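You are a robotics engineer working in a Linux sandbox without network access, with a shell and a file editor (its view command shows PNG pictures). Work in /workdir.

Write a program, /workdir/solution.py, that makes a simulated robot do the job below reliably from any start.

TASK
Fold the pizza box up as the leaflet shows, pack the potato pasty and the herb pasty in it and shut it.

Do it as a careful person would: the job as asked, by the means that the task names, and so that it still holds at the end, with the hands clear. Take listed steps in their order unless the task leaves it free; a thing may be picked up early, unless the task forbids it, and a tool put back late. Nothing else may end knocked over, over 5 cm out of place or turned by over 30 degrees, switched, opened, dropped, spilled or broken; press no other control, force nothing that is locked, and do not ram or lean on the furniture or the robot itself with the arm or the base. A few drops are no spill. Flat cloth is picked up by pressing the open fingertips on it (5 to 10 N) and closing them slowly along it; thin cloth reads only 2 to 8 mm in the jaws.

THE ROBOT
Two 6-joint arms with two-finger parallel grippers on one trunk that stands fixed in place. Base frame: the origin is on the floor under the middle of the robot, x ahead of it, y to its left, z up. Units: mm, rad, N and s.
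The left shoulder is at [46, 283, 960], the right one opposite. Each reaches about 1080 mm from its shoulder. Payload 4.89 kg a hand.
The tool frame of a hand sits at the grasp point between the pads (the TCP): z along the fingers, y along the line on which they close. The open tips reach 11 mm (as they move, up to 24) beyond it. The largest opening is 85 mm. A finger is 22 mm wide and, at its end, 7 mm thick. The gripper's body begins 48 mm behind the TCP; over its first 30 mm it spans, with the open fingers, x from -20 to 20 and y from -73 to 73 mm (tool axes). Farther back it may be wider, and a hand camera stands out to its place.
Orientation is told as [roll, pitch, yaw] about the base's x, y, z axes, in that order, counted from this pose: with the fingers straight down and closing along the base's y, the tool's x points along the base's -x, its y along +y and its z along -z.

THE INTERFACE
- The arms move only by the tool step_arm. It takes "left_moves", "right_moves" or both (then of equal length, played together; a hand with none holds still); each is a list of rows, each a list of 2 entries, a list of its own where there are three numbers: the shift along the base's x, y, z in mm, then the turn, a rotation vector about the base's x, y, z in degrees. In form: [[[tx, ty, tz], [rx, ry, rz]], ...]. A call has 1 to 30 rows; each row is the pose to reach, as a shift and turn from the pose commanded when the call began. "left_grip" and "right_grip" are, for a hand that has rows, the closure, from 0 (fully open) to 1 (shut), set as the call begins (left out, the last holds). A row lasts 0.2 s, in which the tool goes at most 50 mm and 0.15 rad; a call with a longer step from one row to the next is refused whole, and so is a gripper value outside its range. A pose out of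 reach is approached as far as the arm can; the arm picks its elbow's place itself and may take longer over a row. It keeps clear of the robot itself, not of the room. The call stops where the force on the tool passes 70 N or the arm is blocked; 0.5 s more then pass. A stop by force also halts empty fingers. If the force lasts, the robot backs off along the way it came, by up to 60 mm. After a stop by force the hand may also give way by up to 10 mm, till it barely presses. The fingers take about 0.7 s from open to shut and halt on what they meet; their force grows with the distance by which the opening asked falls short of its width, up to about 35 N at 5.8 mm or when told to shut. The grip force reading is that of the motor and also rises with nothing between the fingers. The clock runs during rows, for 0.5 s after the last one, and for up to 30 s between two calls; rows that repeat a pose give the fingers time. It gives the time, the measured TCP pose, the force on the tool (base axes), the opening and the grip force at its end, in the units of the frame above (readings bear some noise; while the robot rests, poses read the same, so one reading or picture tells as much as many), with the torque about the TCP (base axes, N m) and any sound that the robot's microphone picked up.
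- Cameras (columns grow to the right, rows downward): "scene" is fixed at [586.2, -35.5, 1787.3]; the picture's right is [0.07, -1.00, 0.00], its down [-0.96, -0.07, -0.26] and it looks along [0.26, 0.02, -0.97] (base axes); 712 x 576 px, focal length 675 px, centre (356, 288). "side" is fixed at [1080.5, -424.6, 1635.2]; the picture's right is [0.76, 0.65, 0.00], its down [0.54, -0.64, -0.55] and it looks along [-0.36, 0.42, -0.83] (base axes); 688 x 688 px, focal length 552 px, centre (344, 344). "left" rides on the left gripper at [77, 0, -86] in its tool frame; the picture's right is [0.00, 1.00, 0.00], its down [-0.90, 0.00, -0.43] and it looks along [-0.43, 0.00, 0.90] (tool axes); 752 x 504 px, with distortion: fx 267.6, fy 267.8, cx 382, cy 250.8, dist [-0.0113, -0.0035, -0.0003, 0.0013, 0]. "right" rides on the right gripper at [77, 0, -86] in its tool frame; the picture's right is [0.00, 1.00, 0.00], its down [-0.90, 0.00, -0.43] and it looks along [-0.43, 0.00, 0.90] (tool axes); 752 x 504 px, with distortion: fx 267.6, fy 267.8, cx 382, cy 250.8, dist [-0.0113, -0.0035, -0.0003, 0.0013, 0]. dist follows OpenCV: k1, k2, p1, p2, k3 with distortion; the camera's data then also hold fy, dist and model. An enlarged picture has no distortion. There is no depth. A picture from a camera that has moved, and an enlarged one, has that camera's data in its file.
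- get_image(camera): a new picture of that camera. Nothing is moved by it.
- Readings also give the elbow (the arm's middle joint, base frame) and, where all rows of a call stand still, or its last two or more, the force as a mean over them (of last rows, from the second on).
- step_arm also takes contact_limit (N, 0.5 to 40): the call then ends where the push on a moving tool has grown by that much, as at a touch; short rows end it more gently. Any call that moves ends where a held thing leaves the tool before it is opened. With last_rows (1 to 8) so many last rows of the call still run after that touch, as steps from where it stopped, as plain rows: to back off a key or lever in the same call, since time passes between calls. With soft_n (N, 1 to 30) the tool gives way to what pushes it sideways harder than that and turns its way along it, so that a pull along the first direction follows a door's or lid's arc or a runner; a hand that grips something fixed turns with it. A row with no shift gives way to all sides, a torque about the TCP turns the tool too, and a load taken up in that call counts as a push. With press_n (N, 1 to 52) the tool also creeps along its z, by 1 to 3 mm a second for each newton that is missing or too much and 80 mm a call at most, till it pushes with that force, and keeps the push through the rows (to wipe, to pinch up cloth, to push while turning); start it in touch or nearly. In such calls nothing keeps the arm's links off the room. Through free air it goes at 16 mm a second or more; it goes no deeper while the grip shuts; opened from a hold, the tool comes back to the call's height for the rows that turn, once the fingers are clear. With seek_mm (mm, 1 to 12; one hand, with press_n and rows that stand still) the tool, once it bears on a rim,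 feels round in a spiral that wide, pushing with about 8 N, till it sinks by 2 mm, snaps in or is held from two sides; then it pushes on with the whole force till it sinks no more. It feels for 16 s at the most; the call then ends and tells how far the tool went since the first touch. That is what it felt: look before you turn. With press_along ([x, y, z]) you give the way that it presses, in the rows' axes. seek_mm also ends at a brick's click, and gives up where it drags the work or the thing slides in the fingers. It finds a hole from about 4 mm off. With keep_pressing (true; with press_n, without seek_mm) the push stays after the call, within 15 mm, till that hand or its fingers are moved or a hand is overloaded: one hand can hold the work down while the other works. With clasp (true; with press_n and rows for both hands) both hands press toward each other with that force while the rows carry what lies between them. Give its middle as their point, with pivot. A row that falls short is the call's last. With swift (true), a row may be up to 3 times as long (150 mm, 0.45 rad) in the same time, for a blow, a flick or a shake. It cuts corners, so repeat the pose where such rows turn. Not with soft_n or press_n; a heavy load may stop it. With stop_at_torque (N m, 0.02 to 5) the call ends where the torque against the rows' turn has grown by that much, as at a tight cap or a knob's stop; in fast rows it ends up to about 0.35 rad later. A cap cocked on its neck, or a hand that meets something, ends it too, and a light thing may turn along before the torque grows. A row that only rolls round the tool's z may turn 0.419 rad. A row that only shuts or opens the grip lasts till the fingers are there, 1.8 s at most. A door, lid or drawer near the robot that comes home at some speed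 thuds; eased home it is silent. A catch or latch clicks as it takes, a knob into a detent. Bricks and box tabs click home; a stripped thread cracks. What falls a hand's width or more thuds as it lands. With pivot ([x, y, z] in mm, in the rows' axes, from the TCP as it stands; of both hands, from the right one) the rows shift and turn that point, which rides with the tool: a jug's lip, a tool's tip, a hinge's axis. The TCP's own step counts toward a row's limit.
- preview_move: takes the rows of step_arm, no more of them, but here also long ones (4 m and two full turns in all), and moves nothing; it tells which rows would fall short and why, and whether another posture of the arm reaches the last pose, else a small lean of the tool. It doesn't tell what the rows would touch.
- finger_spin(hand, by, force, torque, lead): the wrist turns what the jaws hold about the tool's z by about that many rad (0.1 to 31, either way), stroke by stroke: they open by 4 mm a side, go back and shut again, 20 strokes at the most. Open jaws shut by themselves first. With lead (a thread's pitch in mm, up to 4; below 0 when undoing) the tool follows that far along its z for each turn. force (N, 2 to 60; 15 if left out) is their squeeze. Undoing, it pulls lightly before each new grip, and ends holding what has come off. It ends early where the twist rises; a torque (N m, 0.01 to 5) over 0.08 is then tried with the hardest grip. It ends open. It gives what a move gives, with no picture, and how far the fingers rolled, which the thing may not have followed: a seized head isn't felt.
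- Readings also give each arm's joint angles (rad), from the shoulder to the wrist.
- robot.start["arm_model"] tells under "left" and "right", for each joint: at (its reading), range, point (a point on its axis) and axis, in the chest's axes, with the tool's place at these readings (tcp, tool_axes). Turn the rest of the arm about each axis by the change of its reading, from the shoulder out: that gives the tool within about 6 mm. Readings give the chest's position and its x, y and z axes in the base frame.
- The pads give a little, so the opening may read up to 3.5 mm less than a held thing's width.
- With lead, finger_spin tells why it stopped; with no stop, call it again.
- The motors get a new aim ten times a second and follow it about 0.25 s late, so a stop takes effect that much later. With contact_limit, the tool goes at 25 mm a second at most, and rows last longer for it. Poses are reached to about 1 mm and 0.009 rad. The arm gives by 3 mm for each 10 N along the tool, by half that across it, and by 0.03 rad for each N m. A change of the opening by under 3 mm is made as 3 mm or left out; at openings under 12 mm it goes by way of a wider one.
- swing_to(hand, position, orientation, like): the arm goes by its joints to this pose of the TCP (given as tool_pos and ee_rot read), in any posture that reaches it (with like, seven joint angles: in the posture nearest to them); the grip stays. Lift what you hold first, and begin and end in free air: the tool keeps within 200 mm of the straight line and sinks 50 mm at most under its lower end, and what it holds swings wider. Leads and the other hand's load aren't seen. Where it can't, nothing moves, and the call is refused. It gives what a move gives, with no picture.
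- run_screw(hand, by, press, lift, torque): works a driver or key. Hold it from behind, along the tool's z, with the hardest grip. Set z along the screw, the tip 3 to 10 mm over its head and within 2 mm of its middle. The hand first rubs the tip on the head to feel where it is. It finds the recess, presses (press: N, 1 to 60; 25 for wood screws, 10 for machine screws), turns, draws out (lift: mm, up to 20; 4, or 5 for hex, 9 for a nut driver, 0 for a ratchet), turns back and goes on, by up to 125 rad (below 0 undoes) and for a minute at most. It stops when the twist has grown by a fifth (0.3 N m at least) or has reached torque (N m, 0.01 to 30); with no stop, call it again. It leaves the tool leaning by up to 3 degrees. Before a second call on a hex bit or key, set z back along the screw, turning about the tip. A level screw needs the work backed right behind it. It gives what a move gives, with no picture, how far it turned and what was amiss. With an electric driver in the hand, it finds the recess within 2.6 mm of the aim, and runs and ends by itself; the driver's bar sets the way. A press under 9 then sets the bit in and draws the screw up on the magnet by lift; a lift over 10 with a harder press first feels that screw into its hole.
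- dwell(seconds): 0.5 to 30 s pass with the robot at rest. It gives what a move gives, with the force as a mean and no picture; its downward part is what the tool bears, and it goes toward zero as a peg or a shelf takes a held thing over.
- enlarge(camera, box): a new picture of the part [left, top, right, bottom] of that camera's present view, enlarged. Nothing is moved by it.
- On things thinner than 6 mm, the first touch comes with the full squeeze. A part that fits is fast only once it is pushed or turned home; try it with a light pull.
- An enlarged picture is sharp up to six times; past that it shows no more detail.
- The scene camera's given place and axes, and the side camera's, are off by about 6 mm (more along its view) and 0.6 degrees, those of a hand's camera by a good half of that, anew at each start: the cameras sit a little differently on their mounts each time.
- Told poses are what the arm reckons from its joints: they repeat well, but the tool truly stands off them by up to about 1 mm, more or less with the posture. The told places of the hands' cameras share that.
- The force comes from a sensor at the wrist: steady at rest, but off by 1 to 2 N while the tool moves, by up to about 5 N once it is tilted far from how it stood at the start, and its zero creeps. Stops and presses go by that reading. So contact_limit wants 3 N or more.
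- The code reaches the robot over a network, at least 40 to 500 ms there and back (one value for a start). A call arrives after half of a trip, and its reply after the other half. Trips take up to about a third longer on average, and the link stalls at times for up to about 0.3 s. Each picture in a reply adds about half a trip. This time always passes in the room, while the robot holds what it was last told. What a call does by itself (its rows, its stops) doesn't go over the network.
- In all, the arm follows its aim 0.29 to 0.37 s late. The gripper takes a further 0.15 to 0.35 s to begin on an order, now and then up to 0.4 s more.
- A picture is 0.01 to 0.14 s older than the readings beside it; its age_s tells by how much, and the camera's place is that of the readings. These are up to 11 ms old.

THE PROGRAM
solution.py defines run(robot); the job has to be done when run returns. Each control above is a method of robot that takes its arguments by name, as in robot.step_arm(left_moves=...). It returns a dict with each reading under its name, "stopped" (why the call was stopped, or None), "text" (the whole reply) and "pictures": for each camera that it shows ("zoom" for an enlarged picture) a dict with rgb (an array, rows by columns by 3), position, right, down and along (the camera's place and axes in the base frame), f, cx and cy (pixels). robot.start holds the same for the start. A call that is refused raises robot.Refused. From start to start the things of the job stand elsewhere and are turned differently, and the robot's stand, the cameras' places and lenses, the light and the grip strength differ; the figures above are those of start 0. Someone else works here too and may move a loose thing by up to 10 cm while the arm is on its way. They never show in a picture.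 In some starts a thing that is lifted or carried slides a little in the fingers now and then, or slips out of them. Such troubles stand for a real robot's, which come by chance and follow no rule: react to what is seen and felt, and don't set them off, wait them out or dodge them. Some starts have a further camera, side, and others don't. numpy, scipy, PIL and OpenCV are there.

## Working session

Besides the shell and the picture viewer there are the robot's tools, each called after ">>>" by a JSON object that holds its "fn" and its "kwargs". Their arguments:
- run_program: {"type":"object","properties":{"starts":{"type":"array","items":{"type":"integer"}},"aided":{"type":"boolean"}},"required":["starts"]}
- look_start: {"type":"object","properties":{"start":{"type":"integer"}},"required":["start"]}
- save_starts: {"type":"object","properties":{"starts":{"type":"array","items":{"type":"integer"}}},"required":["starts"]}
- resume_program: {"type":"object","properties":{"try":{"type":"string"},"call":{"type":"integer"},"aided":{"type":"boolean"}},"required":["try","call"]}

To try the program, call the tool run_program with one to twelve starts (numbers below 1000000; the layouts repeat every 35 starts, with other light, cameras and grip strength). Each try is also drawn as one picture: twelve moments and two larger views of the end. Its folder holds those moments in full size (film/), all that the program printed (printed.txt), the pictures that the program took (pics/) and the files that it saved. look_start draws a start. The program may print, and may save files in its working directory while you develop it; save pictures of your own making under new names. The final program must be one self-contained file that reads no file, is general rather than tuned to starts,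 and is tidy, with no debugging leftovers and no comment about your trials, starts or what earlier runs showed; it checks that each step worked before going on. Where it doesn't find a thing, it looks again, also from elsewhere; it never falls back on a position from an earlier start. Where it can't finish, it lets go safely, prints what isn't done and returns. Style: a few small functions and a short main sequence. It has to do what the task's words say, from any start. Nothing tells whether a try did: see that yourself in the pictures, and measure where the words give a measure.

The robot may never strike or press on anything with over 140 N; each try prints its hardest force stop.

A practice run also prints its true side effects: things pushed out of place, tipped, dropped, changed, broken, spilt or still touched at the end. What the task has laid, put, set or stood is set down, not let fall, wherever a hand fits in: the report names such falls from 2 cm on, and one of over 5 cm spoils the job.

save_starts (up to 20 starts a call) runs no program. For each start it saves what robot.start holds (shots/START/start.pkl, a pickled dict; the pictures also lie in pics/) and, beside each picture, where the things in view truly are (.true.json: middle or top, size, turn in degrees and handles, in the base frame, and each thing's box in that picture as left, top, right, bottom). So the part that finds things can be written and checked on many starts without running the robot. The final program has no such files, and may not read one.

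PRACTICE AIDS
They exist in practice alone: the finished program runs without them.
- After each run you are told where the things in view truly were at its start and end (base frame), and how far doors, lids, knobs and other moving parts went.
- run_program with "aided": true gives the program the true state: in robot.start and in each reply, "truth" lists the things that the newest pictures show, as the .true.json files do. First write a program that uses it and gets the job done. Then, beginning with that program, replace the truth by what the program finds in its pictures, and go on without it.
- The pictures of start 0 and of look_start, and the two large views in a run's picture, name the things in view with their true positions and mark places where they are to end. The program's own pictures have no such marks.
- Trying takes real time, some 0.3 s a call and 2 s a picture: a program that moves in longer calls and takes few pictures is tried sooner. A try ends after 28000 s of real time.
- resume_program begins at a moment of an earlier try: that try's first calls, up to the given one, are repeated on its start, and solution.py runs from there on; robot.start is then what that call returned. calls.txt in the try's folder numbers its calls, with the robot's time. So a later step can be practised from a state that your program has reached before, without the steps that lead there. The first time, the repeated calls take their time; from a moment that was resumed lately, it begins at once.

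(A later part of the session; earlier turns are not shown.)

```bash
cd /workdir && cat dev/pack.py dev/main.py dev/grip.py mk.sh
```

```text
# ---- Packing

GRIP, WIDE, LET_GO = 50.0, 76.0, 59.0
PLACES, BACK_PLACE = (12.0, -14.0), 50.0
CARRY_LOW, CARRY_HIGH = 42.0, 66.0
ASIDE = (-40, -380, 260), attitude()


def pasties_in(cell, picture, ground=BOARD):
    """The pasties in a picture, in the box's frame."""
    found = find_pasties(picture, TABLE_HEIGHT + ground + PASTY[2] / 2)
    dbg_pasties(cell, found)
    return [Frame(cell.frame.local(pasty.origin), (pasty.yaw - cell.frame.yaw + 90) % 180 - 90) for pasty in found]


def in_box(pasty):
    return np.abs(pasty.origin[:2]).max() < SIDE_U + 10


def astride(spot, height, rot, opening=GRIP):
    """TCP pose with the fingertips on both sides of a spot, their lowest corner at a height."""
    sag = np.abs(rot[2, :2]) @ [PAD_HALF_WIDTH, opening / 2 + PAD_THICK]
    return tip_at((spot[0], spot[1], height + sag), rot, opening=opening)


def outstretched(hand, point, lean, spin):
    away = hand.away(point)
    return turn(z=np.degrees(np.arctan2(away[1], away[0]))) @ attitude(-lean, 0, spin)


def go_over(hand, spot):
    """Go to where the hand's camera looks nearly straight down on a spot, however far off."""
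    point = np.array([spot[0], spot[1], 170.0])
    away = hand.away(point)
    reach = np.linalg.norm(away)
    place = point - max(0.0, 1 - 990 / reach) * away
    hand.travel(*[(place, outstretched(hand, point, min(lean_to_reach(reach), 36), spin)) for spin in (-20, -90)],
                opening=WIDE)


def search_pasty(cell):
    """The nearest pasty outside the box, by the scene camera or else by the right hand's."""
    hand = cell.right
    hand.travel(shifted(hand.target, (170 - hand.target[0][2]) * UP), ASIDE, opening=WIDE)
    for spot in (None, (120, -400), (250, -250), (120, -160), (150, -580), (-80, -220), (350, -450)):
        if spot:
            go_over(hand, spot)
        found = [p for p in pasties_in(cell, hand.picture() if spot else cell.picture("scene")) if not in_box(p)]
        if found:
            return min(found, key=lambda p: np.linalg.norm(hand.away(p.origin)))
    raise Trouble("a pasty was not found")


def grasp_attitude(hand, pasty):
    """The most upright attitude, closing across the pasty, in which the hand reaches it; or None."""
    away = hand.away(pasty.origin)
    spot = pasty.origin + 8 * away / np.linalg.norm(away)
    yaws = sorted((yaw for yaw in pasty.yaw + np.array([-180, 0, 180]) if abs(yaw) < 115), key=abs)
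    rots = (turn(z=yaw) @ attitude(-lean) for lean in (0, 12, 24) for yaw in yaws)
    return next((rot for rot in rots if hand.reaches(astride(spot, 100, rot))), None)


def look_closely(hand, pasty):
    """Come down over a pasty, look by look; returns it (None if it is gone) and the attitude to take it in."""
    boxed = in_box(pasty)
    for height in (100, 60, 60, 60):
        rot = grasp_attitude(hand, pasty)
        if rot is None:
            go_over(hand, pasty.origin)
        else:
            hand.travel(astride(pasty.origin, height + 20 * boxed, rot), opening=WIDE)
        seen = [p for p in pasties_in(hand.cell, hand.picture(), CARD if boxed else BOARD) if in_box(p) == boxed]
        before, pasty = pasty, min(seen, key=lambda p: np.linalg.norm(pasty.local(p.origin)), default=None)
        if pasty is None:
            break
        turned = (pasty.yaw - before.yaw + 90) % 180 - 90
        if height < 100 and np.linalg.norm(before.local(pasty.origin)[:2]) < 7 and abs(turned) < 6:
            return pasty, None if rot is None else turn(z=turned) @ rot
    return None, None


def draw_nearer(hand, pasty):
    """Hook a pasty that is too far off to be taken and draw it along the board."""
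    away = hand.away(pasty.origin)
    across, by = pasty.axes[:, 1] * np.sign(pasty.axes[:, 1] @ away), np.clip(np.linalg.norm(away) - 880, 30, 75)
    behind = pasty.origin + (PASTY[1] / 2 + 27) * across
    poses = (astride(behind, BOARD + 3, outstretched(hand, behind, lean, -160), 0) for lean in (30, 40, 50, 58))
    start = next((pose for pose in poses if hand.reaches(shifted(pose, 4 * across + 35 * UP))), None)
    if start is None:
        raise Trouble("a pasty is out of reach")
    end = shifted(start, -(by + 20) * across)
    hand.travel(shifted(start, 110 * UP - 60 * across), shifted(start, 35 * UP), opening=0)
    hand.move(start, end, step=10)
    dbg('drawn', hand)
    hand.move(shifted(end, 10 * across), shifted(end, 100 * UP))
    go_over(hand, pasty.origin - by * across)
    return Frame(pasty.origin - by * across, pasty.yaw)


def grip_softly(hand):
    """Close a little further each time until the jaws just hold, in short strokes: a long one dents the pastry."""
    hand.move(*[hand.target] * 3, opening=PASTY[1] + 2)
    dbg('probed', hand, hand.read('grasp_force'), pic=False)
    if hand.read("grasp_force") > 3:
        return False
    for opening in PASTY[1] - np.arange(1.5, 5.1, 0.7):
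        hand.move(*[hand.target] * 3, opening=opening, carrying=True)
        dbg('gripped', hand, round(opening, 1), hand.read('grasp_force'), pic=False)
        if hand.read("grasp_force") > 1.8:
            return True
        hand.move(*[hand.target] * 2, opening=hand.read("gripper_width") + 3)
    return False


def take(hand, pasty, rot):
    """Grip a pasty softly, just above whatever it lies on, and lift it a little."""
    wide, highest = (LET_GO + 2, CARD + 5) if in_box(pasty) else (WIDE, BOARD + 5)

    def at(height, opening=wide):
        return astride(pasty.origin, height, rot, opening)

    hand.move(at(58), at(40), opening=wide)
    hand.feel(-46 * UP, "what the pasty lies on", step=3)
    ground = hand.target[0][2] - at(0)[0][2]
    dbg('felt', hand, round(ground, 1), pic=False)
    if ground < highest:
        hand.move(at(ground + 2, GRIP))
        if grip_softly(hand) and not hand.move(at(ground + 6, GRIP), at(CARRY_LOW, GRIP), step=12, carrying=True):
            return True
        hand.move(*[hand.target] * 2, opening=wide)
    hand.move(at(100))
    return False


def offset_in_hand(hand):
    """How far along u the held pasty sits off the middle of the jaws."""
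    frame, (place, rot) = hand.cell.frame, hand.pose
    middle = place + tip_depth(GRIP) * rot[:, 2] + (PASTY[2] / 2 - 3) * UP
    held = measure_pasty(hand.picture(), Frame(frame.point(middle), frame.yaw))
    dbg_pasties(hand.cell, [held] if held else [])
    if held is None or abs(held.yaw - frame.yaw) > 10:
        return 0.0
    return np.clip(frame.local(held.origin)[0] - middle[0], -30, 30)


def put(hand, v):
    """Carry the pasty low to the box and set it down on the floor, unless it slips out on the way."""
    (u_from, v_from, _), grasp = hand.target
    rot = attitude(-np.degrees(np.arcsin(abs(grasp[2, 0]))))
    path = [shifted(hand.target, min(0, -175 - v_from) * V), astride((0, -175), CARRY_LOW, rot),
            astride((0, -155), CARRY_HIGH, rot)]
    if max(abs(u_from), abs(v_from)) < 150:
        path = [shifted(hand.target, (CARRY_HIGH - CARRY_LOW) * UP)]
    lost = hand.move(*path, astride((0, -40), CARRY_HIGH, rot), step=30, carrying=True)
    if not lost:
        spot = (-offset_in_hand(hand), v)
        lost = hand.move(astride(spot, CARRY_HIGH, rot), astride(spot, 14, rot), step=15, carrying=True)
    if not lost:
        hand.shift(-13 * UP, contact_limit=3, step=2, carrying=True)
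    dbg('set', hand, lost, hand.target[0], hand.read('grasp_force'), pic=False)
    hand.move(*[shifted(hand.target, UP)] * 3, opening=LET_GO)
    hand.rise(90)


def look_into_box(hand):
    """The pasties that lie in the box, the foremost first."""
    hand.travel(shifted(hand.target, (150 - hand.target[0][2]) * UP), ((20, 0, 150), attitude()), opening=85)
    return sorted(filter(in_box, pasties_in(hand.cell, hand.picture(), CARD)), key=lambda p: p.origin[1])


def pack_pasty(cell, number):
    """Bring one more pasty to its place on the box's floor; returns where it is seen to lie."""
    hand, v, pasty = cell.right, PLACES[number], None
    for _ in range(8):
        pasty, rot = look_closely(hand, pasty or search_pasty(cell))
        if pasty and rot is None:
            pasty = draw_nearer(hand, pasty)
        elif pasty and take(hand, pasty, rot):
            put(hand, v)
            packed = look_into_box(hand)
            pasty = packed[0] if len(packed) > number else None
            if pasty and np.all(np.abs([pasty.origin[0], pasty.origin[1] - v, pasty.yaw]) < [17, 14, 20]):
                return pasty
    raise Trouble("a pasty could not be packed")


def push_back(hand, pasty):
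    """Push the first pasty to the back of the box, to make room for the second."""
    start, end = (tip_at((pasty.origin[0], v - PASTY[1] / 2, CARD + 3), attitude(), V)
                  for v in (pasty.origin[1] - 14, BACK_PLACE))
    hand.travel(shifted(start, 70 * UP), opening=0)
    hand.move(shifted(start, 25 * UP))
    hand.move(start, end, shifted(end, -6 * V), step=10)
    hand.rise()


def pack(cell):
    """The right hand packs both pasties while the left one steadies the box by a side wall."""
    left = cell.left
    steady = tip_at((SIDE_U, 66, WALL + 14), attitude(12, 30, -135))
    cell.right.travel(shifted(cell.right.target, [0, -80, 30]), ASIDE)
    left.travel(shifted(left.target, 90 * UP), shifted(steady, [0, 0, 130]), opening=0)
    left.move(steady)
    left.press(12, "the side wall's top")
    dbg('steady', left, cam='side')
    push_back(cell.right, pack_pasty(cell, 0))
    pack_pasty(cell, 1)
    left.rise(150)




# ---- The job

def let_go(cell):
    """Set down a pasty that is still held, and take both hands clear."""
    for hand in (cell.right, cell.left):
        hand.sync()
        if hand.read("grasp_force") > 2 and hand.read("gripper_width") > PASTY[1] - 10:
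            hand.touches(-80 * UP, step=3)
        if hand.read("gripper_width") > 5:
            hand.move(*[hand.target] * 3, opening=min(FULL_OPEN, hand.read("gripper_width") + 10))
        hand.rise(100)
    park(cell)


def run(robot):
    cell = Cell(robot)
    to_do = [place_blank, fold_walls, fold_front, raise_back, fold_lid, pack, shut_lid, push_onto_table, park]
    try:
        while to_do:
            to_do[0](cell)
            to_do.pop(0)
        print("The box is folded, packed and shut.")
    except (Trouble, robot.Refused) as trouble:
        dbg_trace(trouble)
        print(f"Stopped, as {trouble}. Not done:", ", ".join(step.__name__.replace("_", " ") for step in to_do))
        with contextlib.suppress(Trouble, robot.Refused):
            let_go(cell)
def main(robot):
    robot=watch(robot); cell=Cell(robot); park(cell); hand=cell.right
    cell.frame=Frame((table_edge(cell.picture('scene'))+52,99,740))
    global dbg, dbg_pasties
    line=[]
    def dbg(tag,h,*m,**k):
        if tag in('probed','gripped'): line.append(f"{m[0] if tag=='gripped' else 'p'}/{h.read('gripper_width')}:{m[-1]}")
    dbg_pasties=lambda *a:None
    hand.travel(ASIDE,opening=WIDE)
    for pasty in sorted([p for p in pasties_in(cell,cell.picture('scene'))],key=lambda p:np.linalg.norm(hand.away(p.origin))):
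        for n in range(3):
            p,rot=look_closely(hand,pasty)
            if p is None or rot is None: print('skip',p and 'far'); break
            pasty=p; name=min(('herb pasty','potato pasty'),key=lambda n:np.linalg.norm(cell.frame.point(p.origin)-TRUTH[n]['centre']))
            line.clear()
            if not take(hand,p,rot): print(name[0],*line,'NOT TAKEN'); continue
            top=hand.target; r2=attitude(-np.degrees(np.arcsin(abs(rot[2,0]))))
            away=astride(p.origin*.6,CARRY_HIGH,r2)
            lost=hand.move(away,step=30,carrying=True); hand.picture(); t=TRUTH[name]
            s=f"held {hand.read('gripper_width')}:{hand.read('grasp_force')} z{t['centre'][2]-hand.measured()[0][2]:.0f} tilt{t['tilt']}"
            lost=lost or hand.move(top,astride(p.origin,BOARD+8,rot),step=30,carrying=True) 
            if not lost: hand.shift(-7*UP,contact_limit=3,step=2,carrying=True)
            hand.move(*[shifted(hand.target,UP)]*3,opening=LET_GO); hand.rise(90)
            print(name[0],*line,s,'LOST' if lost else '')
            if lost: break
#!/bin/bash
cd /workdir
if [ "$1" = final ]; then cat dev/{core,see,place,fold,lid,pack,main}.py | grep -v '^ *dbg' | python3 -c "
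import sys,re
print(re.sub(r'\n{4,}','\n\n\n',sys.stdin.read()).rstrip())" > solution.py
else (cat dev/{core,see,place,fold,lid,pack}.py; sed 's/^def run(/def real_run(/' dev/main.py; cat dev/dbg.py dev/$1.py) > solution.py; fi
```

```bash
cd /workdir && for s in 14 12 38 15 54; do echo == $s; cat runs/044_start$s/printed.txt; ls runs/044_start$s/pics | wc -l; done; cat runs/044_start14/calls.txt | cut -c1-220 | tail -40
```

```text
== 14
p p/54.4:0.1 50.5/52.0:2.9 held 52.0:3.1 z-12 tilt0 
p p/54.4:0.1 50.5/52.0:2.8 held 52.0:3.2 z-12 tilt0 
p p/54.4:0.0 50.5/51.5:2.6 held 51.5:2.5 z-12 tilt0 
h NOT TAKEN
h NOT TAKEN
h NOT TAKEN
44
== 12
h p/54.3:0.0 50.5/50.7:1.1 49.8/50.4:2.3 held 50.4:2.4 z-13 tilt0 
skip None
p p/54.1:0.0 50.5/51.5:3.9 held 51.5:4.1 z-12 tilt0 
p p/54.3:0.0 50.5/51.5:3.9 held 51.5:4.0 z-12 tilt0 
p p/54.3:0.1 50.5/51.5:3.2 held 51.5:3.4 z-12 tilt0 
48
== 38
p p/54.4:0.0 50.5/51.6:3.6 held 51.6:3.2 z-11 tilt0 
p p/54.4:0.1 50.5/51.6:2.6 held 51.6:2.9 z-12 tilt0 
p p/54.4:0.1 50.5/51.6:3.5 held 51.6:2.9 z-12 tilt0 
30
== 15
p p/54.4:0.0 50.5/51.6:2.6 held 51.6:2.6 z-11 tilt0 
p p/54.4:0.2 50.5/51.6:2.4 held 51.6:3.0 z-10 tilt0 
skip far
skip far
34
== 54
  29s EXTRA None stopped in row 3 (right hand): the held thing left the tool; the commanded pose is now the measured one
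h p/54.4:0.1 50.5/51.2:1.5 49.8/50.8:1.8 49.1/55.6:2.0 held 50.4:2.4 z-12 tilt0 
h p/54.4:0.4 50.5/51.2:1.4 49.8/50.8:1.9 held 50.8:1.6 z-12 tilt0 
h p/54.4:0.0 50.5/51.2:1.2 49.8/50.8:2.3 held 50.8:1.4 z-12 tilt0 
p p/53.6:0.1 50.5/51.6:1.4 49.8/51.6:4.8 held 51.6:4.8 z-11 tilt0 
p p/54.4:0.3 50.5/51.6:3.5 held 51.6:3.1 z-12 tilt0 
p p/54.4:0.0 50.5/52.0:2.3 held 52.0:2.8 z-12 tilt0 
48
49 83.3 s step_arm
50 85.7 s step_arm
51 87.4 s step_arm
52 89.4 s step_arm
53 92.3 s step_arm
54 92.8 s get_image
55 96.2 s step_arm
56 98.3 s step_arm
57 100.7 s step_arm
58 102.3 s step_arm
59 102.8 s preview_move
60 105.0 s step_arm
61 105.5 s get_image
62 106.7 s preview_move
63 108.0 s step_arm
64 108.5 s get_image
65 109.7 s preview_move
66 111.1 s step_arm
67 111.6 s get_image
68 113.9 s step_arm
69 116.6 s step_arm
70 118.1 s step_arm
71 118.6 s preview_move
72 119.9 s step_arm
73 120.4 s get_image
74 121.6 s preview_move
75 123.0 s step_arm
76 123.4 s get_image
77 125.8 s step_arm
78 128.3 s step_arm
79 129.8 s step_arm
80 130.3 s preview_move
81 131.6 s step_arm
82 132.1 s get_image
83 133.4 s preview_move
84 134.7 s step_arm
85 135.2 s get_image
86 137.5 s step_arm
87 140.1 s step_arm
88 141.6 s step_arm
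```

```bash
cd /workdir && cat dev/place.py dev/fold.py dev/lid.py
```

```text
# ---- Bringing the blank to the table's edge

# The blank is folded with its near side over the table's edge, where a finger gets under it.
WORK_Y, FROM_EDGE = 170.0, 52.0
LOOKOUTS = ((WORK_Y, 240), (WORK_Y - 70, 330), (WORK_Y + 70, 330))


def lean_to_reach(distance):
    """How far the wrist has to lean toward the shoulder for the fingers to get so far from it."""
    return np.degrees(np.arcsin(np.clip((distance - 830) / 300, 0, 0.75)))


def reaching(hand, point):
    away = hand.away(point)[:2]
    return attitude(*(-lean_to_reach(np.linalg.norm(away)) * away / np.linalg.norm(away)))


def park(cell):
    """Both hands up and aside, out of the cameras' way."""
    cell.frame = Frame()
    cell.travel({hand: [((hand.aim[0][0], hand.aim[0][1], 1000), hand.aim[1]), ((500, y, 1020), attitude())]
                 for hand, y in ((cell.left, 450), (cell.right, -350))})


def view_from(hand, x, y, height, spin=0.0):
    """A picture from the hand's camera, with the hand at a place over the table."""
    place = np.array([x, y, TABLE_HEIGHT + height])
    hand.cell.frame = Frame()
    hand.travel((place, attitude()), *[(place, attitude(spin=spin))] * 2, opening=0)
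    return hand.picture()


def survey(cell):
    """Calibrate the left hand's camera on the blank, seen from three sides, and find the table's edge."""
    rough = table_edge(cell.picture("scene")) or table_edge(cell.left.picture())
    if rough is None:
        raise Trouble("the table was not found")
    for y, height in LOOKOUTS:
        pictures = [view_from(cell.left, rough + 100, y, height, spin) for spin in (90, -90, 0)]
        blank, error, length = fit_outline(pictures, search_blank(pictures[-1]))
        edge = table_edge(remounted(pictures[-1], error))
        dbg_blank(cell, blank, error, length, edge)
        if length > 600 and edge is not None and abs(edge - rough) < 40:
            cell.left.mount_error, cell.edge = error, edge
            return blank
    raise Trouble("the flat box was not found")


def find_blank(cell):
    for y, height in LOOKOUTS:
        picture = view_from(cell.left, cell.edge + 100, y, height)
        blank, _, length = fit_outline([picture], search_blank(picture), doubt=MOUNT_DOUBT / 20)
        dbg_blank(cell, blank, _, length, None)
        if length > 450:
            return blank
    raise Trouble("the flat box was not found")


def drag(cell, start, goal):
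    """Slide the blank under two fingertips, by a detour: it turns only while it travels, and so it clears the board."""
    on_lid = next((v for v in (230, 200, 170) if start.point((30, v, 0))[0] > cell.edge + 30), 140)
    spots, way = {cell.left: (30, on_lid, CARD), cell.right: (0, -60, CARD)}, goal.origin - start.origin
    stages = [Frame(start.origin + share * way + (1 - abs(2 * share - 1)) * 60 * V,
                    start.yaw + share * (goal.yaw - start.yaw)) for share in np.linspace(0, 1, 7)]
    paths = {}
    for hand, spot in spots.items():
        points = [frame.point(spot) for frame in stages]
        rot = min((reaching(hand, point) for point in points), key=lambda r: -r[2, 2])
        paths[hand] = [tip_at(point + 3 * UP, rot, -UP) for point in points]
    press = {"press_n": 18, "press_along": [0, 0, -1]}
    cell.travel({hand: [shifted(path[0], 70 * UP)] for hand, path in paths.items()}, opening=0)
    cell.move({hand: path[:1] for hand, path in paths.items()}, step=25)
    cell.move({hand: path[:1] * 7 for hand, path in paths.items()}, **press)
    cell.move({hand: path[1:] for hand, path in paths.items()}, step=24, **press)
    dbg('dragged', cell.left, cell.right.force, pic=False)
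    cell.move({hand: [shifted(path[-1], 90 * UP), shifted(path[-1], [0, aside, 160])]
               for (hand, path), aside in zip(paths.items(), (0, -200))})
    cell.left.sync()
    cell.right.sync()


def place_blank(cell):
    """Bring the blank to the table's edge, square to it and between the arms."""
    park(cell)
    blank, ends = survey(cell), [(0, -190, 0), (0, 280, 0)]
    goal = Frame((cell.edge + FROM_EDGE, WORK_Y, TABLE_HEIGHT))
    for _ in range(8):
        drag(cell, blank, Frame(goal.origin - 5 * U))
        blank = find_blank(cell)
        misses = blank.point(ends) - goal.point(ends)
        if np.all(np.abs(misses[:, :2] + [2, 0]) < [[7, 20], [12, 20]]):
            cell.frame = blank
            return
    raise Trouble("the flat box would not slide to the table's edge")




# ---- Side walls, ears and front wall

CREASE_TIME = 4.5
STRIP, FRONT, CLAMP_U, TABS = 6.6, 104.2, -12.0, 2


def on_panel(hinge, outward, angle, radius):
    """Point on the outer face of a panel that is raised by `angle` from lying flat along `outward`."""
    c, s = cos_sin(angle)
    return hinge + radius * (c * outward + s * UP) + CARD / 2 * (s * outward - c * UP)


def prise_up(hand, hinge, outward, length, rot):
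    """Press the fingertips against a flat panel's edge, carry it up by friction and let it go."""
    def at(point):
        return tip_at(point, rot, -outward)

    start = on_panel(hinge, outward, 0, length + 7)
    for squeeze in (6, 7, 5, 8, 6, 9):
        hand.travel(at(start + 60 * UP), opening=0)
        hand.move(at(start + 5 * UP))
        free = hand.force
        hand.feel(-12 * UP, "the table", step=1.5)
        if not hand.touches(-16 * outward, limit=4, step=1.5):
            hand.shift(28 * outward)
            continue
        error = hand.target[0] - at(on_panel(hinge, outward, 0, length))[0] - 2 * UP
        hand.shift(-squeeze * outward - 2 * UP, step=1.5)
        dbg('squeezed', hand, error, pic=False)
        angles = np.linspace(0, 1, 15)[1:] ** 1.5 * 38
        hand.move(*[at(on_panel(hinge, outward, a, length - squeeze) + error) for a in angles])
        carried = (hand.force - free) @ outward > 2.5
        dbg('prised', hand, carried)
        hand.shift(28 * outward)
        if carried:
            return
    raise Trouble("a panel would not come up from the table")


def fold_panel(hand, hinge, outward, length, angle):
    """Fold a flat panel well past upright, as it springs back by nearly half; tells whether it was felt."""
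    sideways, below = abs(outward[0]), 10.0
    spin, first = -90 * outward[1], 0 if outward[0] < 0 else 13
    rot = attitude(spin=spin)
    if first:
        prise_up(hand, hinge, outward, length, rot)
    else:
        hand.travel(tip_at(on_panel(hinge, outward, 0, length + 10) + 90 * UP, rot, -outward), opening=0)
    path = [on_panel(hinge, outward, first, length + 8)]
    path += [on_panel(hinge, outward, a, length - np.interp(a, [40, 80], [5, 0])) for a in np.linspace(first, 90, 12)]
    poses = [tip_at((u, v, max(z - below, 2 if first else -below)), rot, -outward) for u, v, z in path]
    hand.move(poses[0])
    hand.move(*poses[1:], step=8)
    over = [tip_at(on_panel(hinge, outward, a, length - below) + sideways * (a - 90) * 0.6 * V,
                   attitude(0, sideways * (a - 90) * 0.3, spin), -outward)
            for a in np.linspace(min(98, angle - 10), angle, 7)]
    hand.move(*over)
    clear = [shifted(over[0], 12 * outward + height * UP) for height in (30, 70)]
    spring = hand.hold_and_leave(CREASE_TIME, *over[::-2], *clear)
    c, s = cos_sin(angle)
    dbg('PANEL', hand, round(spring @ (s * outward - c * UP), 1))
    return spring @ (s * outward - c * UP) > 0.8


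def fold_ear(hand, side, end, rot):
    """Sweep an ear round its upright hinge until it nearly lies along the side wall; tells whether it was felt."""
    def at(angle, radius, height=18.0):
        c, s = cos_sin(angle)
        along, behind = np.array([-side * s, end * c, 0]), np.array([side * c, end * s, 0])
        reach = np.abs(behind @ rot[:, :2]) @ [PAD_HALF_WIDTH, PAD_THICK] + CARD / 2
        return tip_at(np.array([side * SIDE_U, end * EAR_V, height]) + radius * along + reach * behind, rot)

    hand.travel(at(-24, 40, 85), opening=0)
    sweep = [at(a, 38) for a in np.linspace(-10, 165, 13)]
    hand.move(at(-24, 40), *sweep, step=20)
    spring = hand.hold_and_leave(CREASE_TIME, *sweep[:5:-2], at(80, 38, 85), step=30)
    dbg('EAR', hand, spring, round(-side * spring[0], 2))
    return -side * spring[0] > 0.25


def hold_by_ears(hand):
    """Press both back ears onto the floor: that stands the side walls upright and pins the box."""
    rot, spot = attitude(spin=-90), np.array([0, EAR_V - 1, 0])
    hand.travel(tip_at(spot + 110 * UP, rot, opening=85), opening=85)
    hand.move(tip_at(spot + 54 * UP, rot, opening=85), step=15)
    dbg('on ears', hand)
    hand.move(*[tip_at(spot + 42 * UP, rot, opening=58)] * 3, opening=58)
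    dbg('ears down', hand)
    hand.move(*[hand.target] * 6, press_n=14, press_along=[0, 0, -1], keep_pressing=True)
    dbg('ears pressed', hand)


def lift_from_below(hand, end, edge_u, radius, angle, rot):
    """Raise the front (end -1) or the lid (end 1) with a slanting finger under its overhanging edge."""
    hinge, outward = np.array([edge_u, end * END_V, CARD / 2]), end * V

    def at(angle):
        contact = on_panel(hinge, outward, angle, radius) + cos_sin(angle)[1] * PAD_THICK * outward
        return tip_at(contact + np.interp(angle, [5, 25], [17, 27]) * rot[:, 2], rot, U)

    below = shifted(at(0), -4 * UP)
    hand.travel(shifted(below, [-20, 0, 80]), opening=0)
    hand.move(shifted(below, -22 * U))
    hand.move(below, step=12)
    hand.move(*map(at, np.linspace(0, angle, 16)))


def raise_front(hand):
    lift_from_below(hand, -1, -77, 85, 88, attitude(-55))
    spring = hand.hold_and_leave(1, shifted(hand.target, [0, -75, -10]), shifted(hand.target, [-30, -85, 50]), step=20)
    dbg('FRONT', hand, spring)
    return spring @ -V > 0.6


def on_inner_wall(angle, radius, front=90.0):
    """Point and normal on the inner wall, rolled by `angle` over the top of the raised front wall."""
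    def along(degrees):
        return turn(-degrees) @ -V

    crease = np.array([0, -END_V, CARD / 2]) + WALL * along(front) + STRIP * along(front + min(0.75 * angle, 95))
    normal = along(front + angle - 90)
    return crease + radius * along(front + angle) + CARD / 2 * normal, normal


def push_inner_wall(hand):
    """Stand the front wall up and push the inner wall over the ears with the shut fingers."""
    rot, hinge = attitude(0, -8), np.array([0, -END_V, CARD / 2])

    def over(angle):
        point, normal = on_inner_wall(angle, np.interp(angle, [0, 80, 84, 150], [37, 35, 20, 21]) + 5 * (angle > 82))
        return tip_at(point, rot, -normal)

    up = [tip_at(on_panel(hinge, -V, a, FRONT) - np.interp(a, [40, 90], [7, 11]) * UP, rot, V)
          for a in np.linspace(25, 90, 9)]
    hand.travel(shifted(up[0], 80 * UP), opening=0)
    hand.move(up[0])
    hand.move(*up[1:], step=15)
    dbg('front up', hand)
    hand.move(*map(over, (10, 20, 26, 30, 33, 36, 39, 42)))
    dbg('push', hand)
    hand.move(*map(over, range(45, 81, 4)))
    dbg('push', hand)
    hand.move(*map(over, range(86, 151, 8)), step=8)
    dbg('push', hand)
    hand.cell.wait(CREASE_TIME)
    hand.move(*map(over, (120, 90, 60)), shifted(over(60), [0, -30, 50]), step=15)
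    dbg('pushed', hand)


def clamp_front(hand):
    """Squeeze front and inner wall together between the jaws."""
    def lead(point, lean, gap):
        rot = turn(lean) @ attitude(-15)
        return point + CLAMP_U * U - rot @ [0, gap / 2, tip_depth(gap) + 2], rot

    path = [lead(on_inner_wall(angle, 30, front)[0], lean, 48)
            for front, angle, lean in ((46, 66, 56), (54, 78, 54), (66, 84, 50), (78, 90, 44), (90, 98, 38))]
    hand.travel(shifted(path[0], [0, -35, 45]), opening=48)
    hand.move(path[0], step=20)
    hand.move(*path[1:], step=8)
    dbg('lead', hand, hand.cell.left.force)
    for angle, lean in ((115, 31), (132, 24), (148, 16), (160, 8), (170, 2)):
        point = on_inner_wall(angle, 30)[0]
        gap = (point[1] + END_V + CARD / 2) / cos_sin(lean)[0]
        hand.move(lead(point, lean, gap), step=15, opening=gap)
    hand.move(*[tip_at((CLAMP_U, 3.3 - END_V, 19), attitude(-15))] * 3, opening=0)
    dbg('shut', hand, hand.read('grasp_force'))


def seat_tabs(left, right):
    """Press the top of the clamped wall down until the tabs click into the slots."""
    rot, spot = attitude(16, 20, -90), np.array([56, 3 - END_V, WALL + 6])
    left.rise(40)
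    left.travel(tip_at(spot + [0, 40, 60], rot), opening=0)
    left.move(tip_at(spot + 8 * UP, rot))
    left.feel(-14 * UP, "the front wall's top", limit=4, step=3)
    left.move(*[left.target] * 6, press_n=52, press_along=[0, 0, -1], keep_pressing=True)
    for opening in (16, 0, 20, 0, 18, 0, 23):
        right.move(*[right.target] * 4, opening=opening)
        dbg('eased', right, left.force, right.cell.clicks)
        if right.cell.clicks >= TABS:
            break
    right.move(*[right.target] * 2, opening=50)
    right.sync()
    right.shift([-25, 0, 90])
    left.rise(60)
    dbg('front done', right)


def fold_walls(cell):
    left, right = cell.left, cell.right
    left.travel(tip_at((-100, 150, 150), attitude()))
    right.pin(attitude(0, -30, 90), 0, -15)
    until_done(fold_panel, left, np.array([-SIDE_U, 0, CARD / 2]), -U, WALL, 140)
    left.travel(tip_at((0, 90, 120), attitude()))
    until_done(fold_panel, left, np.array([SIDE_U, 0, CARD / 2]), U, WALL, 140)
    for side in (1, -1):
        until_done(fold_ear, left, side, 1, attitude())
    left.travel(tip_at((0, 180, 150), attitude(0, 28)))
    right.rise()
    right.travel(tip_at((0, -200, 150), attitude(-5, -15)))
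    left.pin(attitude(0, 30, 0), 0, 22)
    for side in (1, -1):
        until_done(fold_ear, right, side, -1, attitude(-5, -15))


def lock_front(left, right):
    """Roll the inner wall over the front ears and seat its tabs; tells whether they clicked."""
    left.rise()
    hold_by_ears(left)
    push_inner_wall(right)
    clamp_front(right)
    seat_tabs(left, right)
    return left.cell.clicks >= TABS


def fold_front(cell):
    until_done(raise_front, cell.right)
    cell.clicks = 0
    until_done(lock_front, cell.left, cell.right)





# ---- Back wall and lid

STRADDLE, PUSH_AT, WINGS_CLEAR = 50.0, 116.0, 59.0


def raised(pose, back, lid=0.0):
    """Where a pose on the flat lid gets to when the back wall's and the lid's creases are folded."""
    for v, angle in ((END_V + WALL, lid), (END_V, back)):
        hinge = np.array([0, v, CARD / 2])
        pose = hinge + turn(angle) @ (pose[0] - hinge), turn(angle) @ pose[1]
    return pose


def slide_tray(cell, by):
    """Draw the box along the table under the right hand's fingertips, which then keep holding it."""
    hand = cell.right
    hand.pin(attitude(0, -20), 0, 10, 22)
    hand.move(shifted(hand.target, by), step=15, press_n=22, press_along=[0, 0, -1])
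    hand.move(*[hand.target] * 5, press_n=45, press_along=[0, 0, -1], keep_pressing=True)
    cell.frame = Frame(cell.frame.point(0.9 * np.array(by)), cell.frame.yaw)
    dbg('slid', hand)


def locate(cell, outline, height, spot, least):
    """Correct the box's frame by one of its outlines, seen from the left hand."""
    frame, hand = cell.frame, cell.left
    for aside in (0, 40, -40):
        hand.travel((np.add(spot, [aside, 0, abs(aside)]), attitude()), opening=0)
        found, _, length = fit_outline([hand.picture()], Frame(frame.origin + height * UP, frame.yaw), outline,
                                       doubt=MOUNT_DOUBT / 20)
        dbg_blank(cell, found, _, length, None)
        if length > least:
            cell.frame = Frame(found.origin - height * UP, found.yaw)
            return
    raise Trouble("the box is not where it was left")


def lift_lid(hand):
    lift_from_below(hand, 1, -116, 112, 92, attitude(-30))
    spring = hand.hold_and_leave(1, shifted(hand.target, [0, 95, -25]), shifted(hand.target, [-30, 95, -25]), step=20)
    dbg('BACK', hand, spring, cam='side')
    hand.travel(tip_at((-150, 300, 170), attitude()))
    return np.linalg.norm(spring) > 0.6


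def raise_back(cell):
    """Fold the back wall up, with the lid on it."""
    left, right = cell.left, cell.right
    left.travel(tip_at((-100, 200, 170), attitude()))
    slide_tray(cell, [0, -80, 0])
    until_done(lift_lid, left)
    right.rise()


def fold_lid(cell):
    """Fold the flap so far that it stays square, the wings less: their spring will hold the lid shut."""
    left, right = cell.left, cell.right
    rot = attitude(0, -35, 90)
    descent = [tip_at(raised(((0, 196, 11), rot), back)[0], rot, -UP) for back in np.linspace(64, 0, 9)]
    right.travel(shifted(descent[0], -30 * V), opening=0)
    right.move(*descent, step=12)
    right.press(40, "the lid")
    dbg('lid pinned', right, cam='side')
    locate(cell, OUTLINE[OUTLINE[:, 1] > 140], 0, (20, 300, 170), 150)
    until_done(fold_panel, left, np.array([-WING_U, 215, CARD / 2]), -U, WING, 102)
    left.travel(tip_at((0, 300, 120), attitude()))
    until_done(fold_panel, left, np.array([WING_U, 215, CARD / 2]), U, WING, 102)
    left.travel(tip_at((30, 330, 110), attitude()))
    until_done(fold_panel, left, np.array([0, END_V + WALL + LID, CARD / 2]), V, FLAP, 170)
    left.travel(tip_at((0, 380, 120), attitude(0, 20, -90)))
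    right.rise()
    dbg('lid folded', right, cam='side')


def on_lid(ajar, u, along, depth):
    """Point `along` the lid from its hinge and `depth` below it, with the back wall upright."""
    return np.array([u, END_V, CARD / 2 + WALL]) + turn(-ajar) @ [0, -along, -depth]


def straddling(point, rot):
    """TCP pose that puts the leading corner of the nearer of two parted fingers at a point."""
    return point - rot @ [-PAD_HALF_WIDTH, -STRADDLE / 2, tip_depth(STRADDLE)], rot


def over_lid(ajar, u):
    """One finger on top of the lid at u, the other lower down, beside the far wing."""
    return straddling(on_lid(ajar, u, PUSH_AT, -CARD / 2), attitude(8, -6, -118))


def beside_wing(ajar, u):
    return tip_at(on_lid(ajar, u, PUSH_AT + 4, 25), attitude(-12, -22), U)


def swing_lid(cell):
    """Bring the lid over the box, until its wings are just above the side walls."""
    left, right = cell.left, cell.right
    rot, end = attitude(0, 20, -90), np.array([63, END_V + WALL + LID, 0])
    steady = tip_at((0, -81.5, WALL + 14), attitude(0, -22, 90), V)
    path = [straddling(raised((end, rot), back)[0] + 18 * rot[:, 2], rot) for back in np.linspace(12, 68, 9)]
    path += [straddling(raised((end - 18 * V, rot), back)[0], rot) for back in (75, 82, 90)]
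    for share in np.linspace(0, 1, 6)[1:]:
        ajar, along = (1 - share) * np.array([90, LID - 18]) + share * np.array([WINGS_CLEAR, PUSH_AT])
        path.append(straddling(on_lid(ajar, 63, along, -CARD / 2), blend(path[0], over_lid(0, 0), share)[1]))
    right.travel(shifted(steady, 70 * UP), opening=0)
    right.move(steady)
    right.press(20, "the front wall's top")
    left.travel(shifted(path[0], [0, 40, 130]), shifted(path[0], 30 * V), opening=STRADDLE)
    left.move(*path)
    dbg('swung', left, right.force, cam='side')
    right.rise(30)


def on_shut_lid(hand, u, v, above=0.0):
    point = np.array([u, v, WALL + CARD / 2 + above])
    return tip_at(point, reaching(hand, point), -UP)


def lid_is_down(hand, u):
    """Feel for the lid at u; tells whether it is there, level with the walls."""
    hand.move(*[on_shut_lid(hand, u, 0, 50)] * 4)
    touched = hand.touches(-58 * UP)
    gap = hand.target[0][2] - on_shut_lid(hand, u, 0)[0][2]
    dbg('LID', hand, touched, round(gap, 1), cam='side')
    hand.rise(60)
    return touched and gap < 5


def press_lid_down(hand):
    """Press the lid down and let it go; tells whether it stays there."""
    hand.travel(shifted(hand.target, 60 * UP), on_shut_lid(hand, 0, -58, 60))
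    hand.move(on_shut_lid(hand, 0, -58, 16), step=15)
    hand.move(*[on_shut_lid(hand, 0, -58)] * 3, on_shut_lid(hand, 0, -58, 12), step=3)
    dbg('pressed', hand, cam='side')
    return lid_is_down(hand, 0)


def shut_lid(cell):
    """Push both wings in, guide them between the side walls and press the lid down."""
    left, right = cell.left, cell.right
    swing_lid(cell)
    right.travel(shifted(beside_wing(WINGS_CLEAR, -125), -80 * V), beside_wing(WINGS_CLEAR, -112))
    dbg('beside', right, left.force, cam='side')
    cell.move({left: [over_lid(WINGS_CLEAR, 58), over_lid(WINGS_CLEAR, 29)],
               right: [beside_wing(WINGS_CLEAR, -100), beside_wing(WINGS_CLEAR, -73.5)]}, step=6)
    dbg('wings in', left, left.force, right.force, cam='side')
    arc = np.linspace(WINGS_CLEAR, 33, 11)[1:]
    cell.move({left: [over_lid(a, 29) for a in arc], right: [beside_wing(a, -73.5) for a in arc]})
    dbg('lowered', left, left.force, right.force, cam='side')
    cell.move({left: [over_lid(33, 55)], right: [beside_wing(33, -98)]}, step=8)
    dbg('wings free', left, left.force, right.force, cam='side')
    left.move(*[over_lid(a, 55) for a in np.linspace(33, 2, 11)[1:]])
    dbg('down', left, cam='side')
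    left.rise(60)
    left.travel(tip_at((50, 250, 200), attitude(0, 0, -90)))
    until_done(press_lid_down, right)


def push_onto_table(cell):
    """Slide the box in from the table's edge."""
    hand = cell.right
    start = tip_at((-SIDE_U - 12, 12, 14), attitude(-12), U)
    hand.travel(shifted(start, [-10, 0, 100]))
    hand.move(start)
    hand.move(shifted(start, 65 * U), shifted(start, 55 * U), step=10)
    hand.rise()
    dbg('pushed', hand, cam='side')
    hand.travel(on_shut_lid(hand, SIDE_U + 22, 0, 70))
    if not lid_is_down(hand, SIDE_U + 22):
        raise Trouble("the shut box was not felt in its place")
```

```bash
cd /workdir && ls runs/044_start14/pics/*.png | tr '\n' ' '; echo; ls runs/044_start12/pics/*.png | xargs -n1 basename | tr '\n' ' '; echo; ls runs/044_start38/pics/*.png | xargs -n1 basename| tr '\n' ' '; echo;  ls runs/044_start15/pics/*.png | xargs -n1 basename| tr '\n' ' '; cat mont.py; cat dev/dbg.py
```

```text
runs/044_start14/pics/000_left.png runs/044_start14/pics/000_right.png runs/044_start14/pics/000_scene.png runs/044_start14/pics/000_side.png runs/044_start14/pics/002_scene.png runs/044_start14/pics/004_scene.png runs/044_start14/pics/007_right.png runs/044_start14/pics/011_right.png runs/044_start14/pics/021_right.png runs/044_start14/pics/031_right.png runs/044_start14/pics/034_right.png runs/044_start14/pics/045_right.png runs/044_start14/pics/054_right.png runs/044_start14/pics/057_right.png runs/044_start14/pics/068_right.png runs/044_start14/pics/077_right.png runs/044_start14/pics/080_right.png runs/044_start14/pics/084_right.png runs/044_start14/pics/091_right.png runs/044_start14/pics/094_right.png runs/044_start14/pics/101_right.png runs/044_start14/pics/105_right.png 
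000_left.png 000_right.png 000_scene.png 000_side.png 002_scene.png 004_scene.png 007_right.png 011_right.png 014_right.png 018_right.png 031_right.png 041_right.png 045_right.png 048_right.png 052_right.png 056_right.png 060_right.png 070_right.png 079_right.png 082_right.png 093_right.png 101_right.png 104_right.png 114_right.png 
000_left.png 000_right.png 000_scene.png 000_side.png 002_scene.png 004_scene.png 007_right.png 010_right.png 021_right.png 029_right.png 032_right.png 043_right.png 051_right.png 055_right.png 065_right.png 
000_left.png 000_right.png 000_scene.png 000_side.png 002_scene.png 004_scene.png 007_right.png 010_right.png 021_right.png 029_right.png 032_right.png 043_right.png 051_right.png 060_right.png 068_right.png 072_right.png 081_right.png import sys,glob
from PIL import Image,ImageDraw
# usage: mont.py out cols width files...
out,cols,w=sys.argv[1],int(sys.argv[2]),int(sys.argv[3]); fs=sys.argv[4:]
ims=[Image.open(f).convert('RGB') for f in fs]; ims=[i.resize((w,int(i.height*w/i.width)),Image.LANCZOS) for i in ims]
h=max(i.height for i in ims); W=Image.new('RGB',(cols*w,-(-len(ims)//cols)*h))
for k,i in enumerate(ims):
    ImageDraw.Draw(i).text((3,3),fs[k].split('/')[-1][:-4],fill=(255,255,0)); W.paste(i,(k%cols*w,k//cols*h))
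W.save(out)

np.set_printoptions(precision=1,suppress=True,linewidth=200)
TRUTH={}; PREC=0; LAST={}
def note(r):
    for t in r.get('truth',[]) or []: TRUTH[t['name']]=t
    return {t['name'] for t in r.get('truth',[]) or []}
SH={'left side':'Ls','right side':'Rs','left front ear':'Lfe','right front ear':'Rfe','left back ear':'Lbe','right back ear':'Rbe','front wall':'F','wall top':'T','inner wall':'I','back wall':'B','lid':'lid','left lid wing':'Lw','right lid wing':'Rw','lid flap':'flap'}
def dbg(tag,hand,*more,cam=None,pic=True):
    c=hand.cell
    if cam not in c.robot.start['pictures']: cam=cam and 'scene'
    seen=note(c.robot.get_image(camera=cam or hand.name)) if pic else set()
    b=TRUTH.get('pizza box'); s=''
    if b and 'pizza box' in seen:
        s=f"box {((np.array(b['centre'])-c.frame.origin)@c.frame.axes).round().astype(int)} {b['yaw']:.0f}"+(f" tilt{b['tilt']}" if b['tilt'] else '')
    for k,v in SH.items():
        if 'pizza box '+k in seen and abs(TRUTH['pizza box '+k]['now']-LAST.get(k,0))>1.2:
            LAST[k]=TRUTH['pizza box '+k]['now']; s+=f" {v}={LAST[k]:.{PREC}f}"
    snd=[l for l in c.reading['text'].split('\n') if 'sound' in l or 'heard' in l]
    print(f"{c.reading['t']:.0f}s {tag}: e={hand.pose[0]-hand.target[0]} F={hand.force} w={hand.read('gripper_width')} {s}",*more)
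def true_frame(cell):
    note(cell.robot.get_image(camera='scene'))
    b=TRUTH['pizza box']; a=[TRUTH[k]['axis'] for k in ('pizza box back wall','pizza box lid') if k in TRUTH][0]
    return Frame([b['centre'][0],b['centre'][1],740],(np.degrees(np.arctan2(a[1],a[0]))+b['yaw'])/2)
def dbg_blank(cell,blank,error,length,edge):
    b=TRUTH.get('pizza box')
    print(f"{cell.reading['t']:.0f}s blank",blank.origin,f"{blank.yaw:.1f}",'mount',error,'len',length,'edge',edge and round(edge,1),'true',b and (b['centre'],b['yaw']))

def watch(robot):
    """record truth from every picture"""
    class W:
        def __getattr__(s,k): return getattr(robot,k)
        def step_arm(s,**k):
            r=robot.step_arm(**k)
            x=[f"{k}={v}" for k,v in r.items() if not k.startswith(('left','right','chest','stopped')) and k not in('stopped','text','t','truth','pictures')]
            h=r['text'].split('\n')[0]
            if r.get('heard') or (r['stopped'] and 'as much as was asked' not in r['stopped']): print(f"  {r['t']:.0f}s EXTRA",r.get('heard'),r['stopped'])
            return r
        def get_image(s,**k):
            r=robot.get_image(**k); note(r); return r
    note(robot.start)
    return W()

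def dbg_trace(e):
    import traceback
    print('EXC',repr(e)[:300],[f"{f.name}:{f.lineno}" for f in traceback.extract_tb(e.__traceback__)][1:])
def run(robot):
    try: main(robot)
    except Exception as e: dbg_trace(e)

def zoom(cell,cam,point,half=45):
    p=cell.robot.get_image(camera=cam)['pictures'][cam]; c,r=project(p,cell.frame.point(point))
    h,w=p['rgb'].shape[:2]; c=int(np.clip(c,half*1.5,w-half*1.5)); r=int(np.clip(r,half,h-half))
    cell.robot.enlarge(camera=cam,box=[c-int(half*1.5),r-half,c+int(half*1.5),r+half])
def dbg_pasties(cell,found):
    s=''
    for f in found:
        c=[TRUTH[n] for n in('potato pasty','herb pasty') if n in TRUTH]
        t=min(c,key=lambda t:np.linalg.norm(f.origin-t['centre'])) if c else None
        s+=f" {cell.frame.local(f.origin)[:2].astype(int)} {f.yaw:.0f}"+(f" ({t['name'][0]} err {(f.local(t['centre'])).round().astype(int)} {(f.yaw-t['yaw']+90)%180-90:.0f})" if t else '')
    print(f"{cell.reading['t']:.0f}s see",s)
```

```bash
cd /workdir && python3 mont.py /tmp/m.png 3 560 runs/044_start14/pics/{004_scene,077_right,080_right,084_right,094_right,105_right}.png; python3 mont.py /tmp/m2.png 3 560 runs/044_start12/pics/{004_scene,031_right,041_right,045_right,048_right,052_right}.png runs/044_start38/pics/004_scene.png runs/044_start15/pics/{004_scene,051_right,060_right,072_right,081_right}.png
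```

```text
(no output)
```

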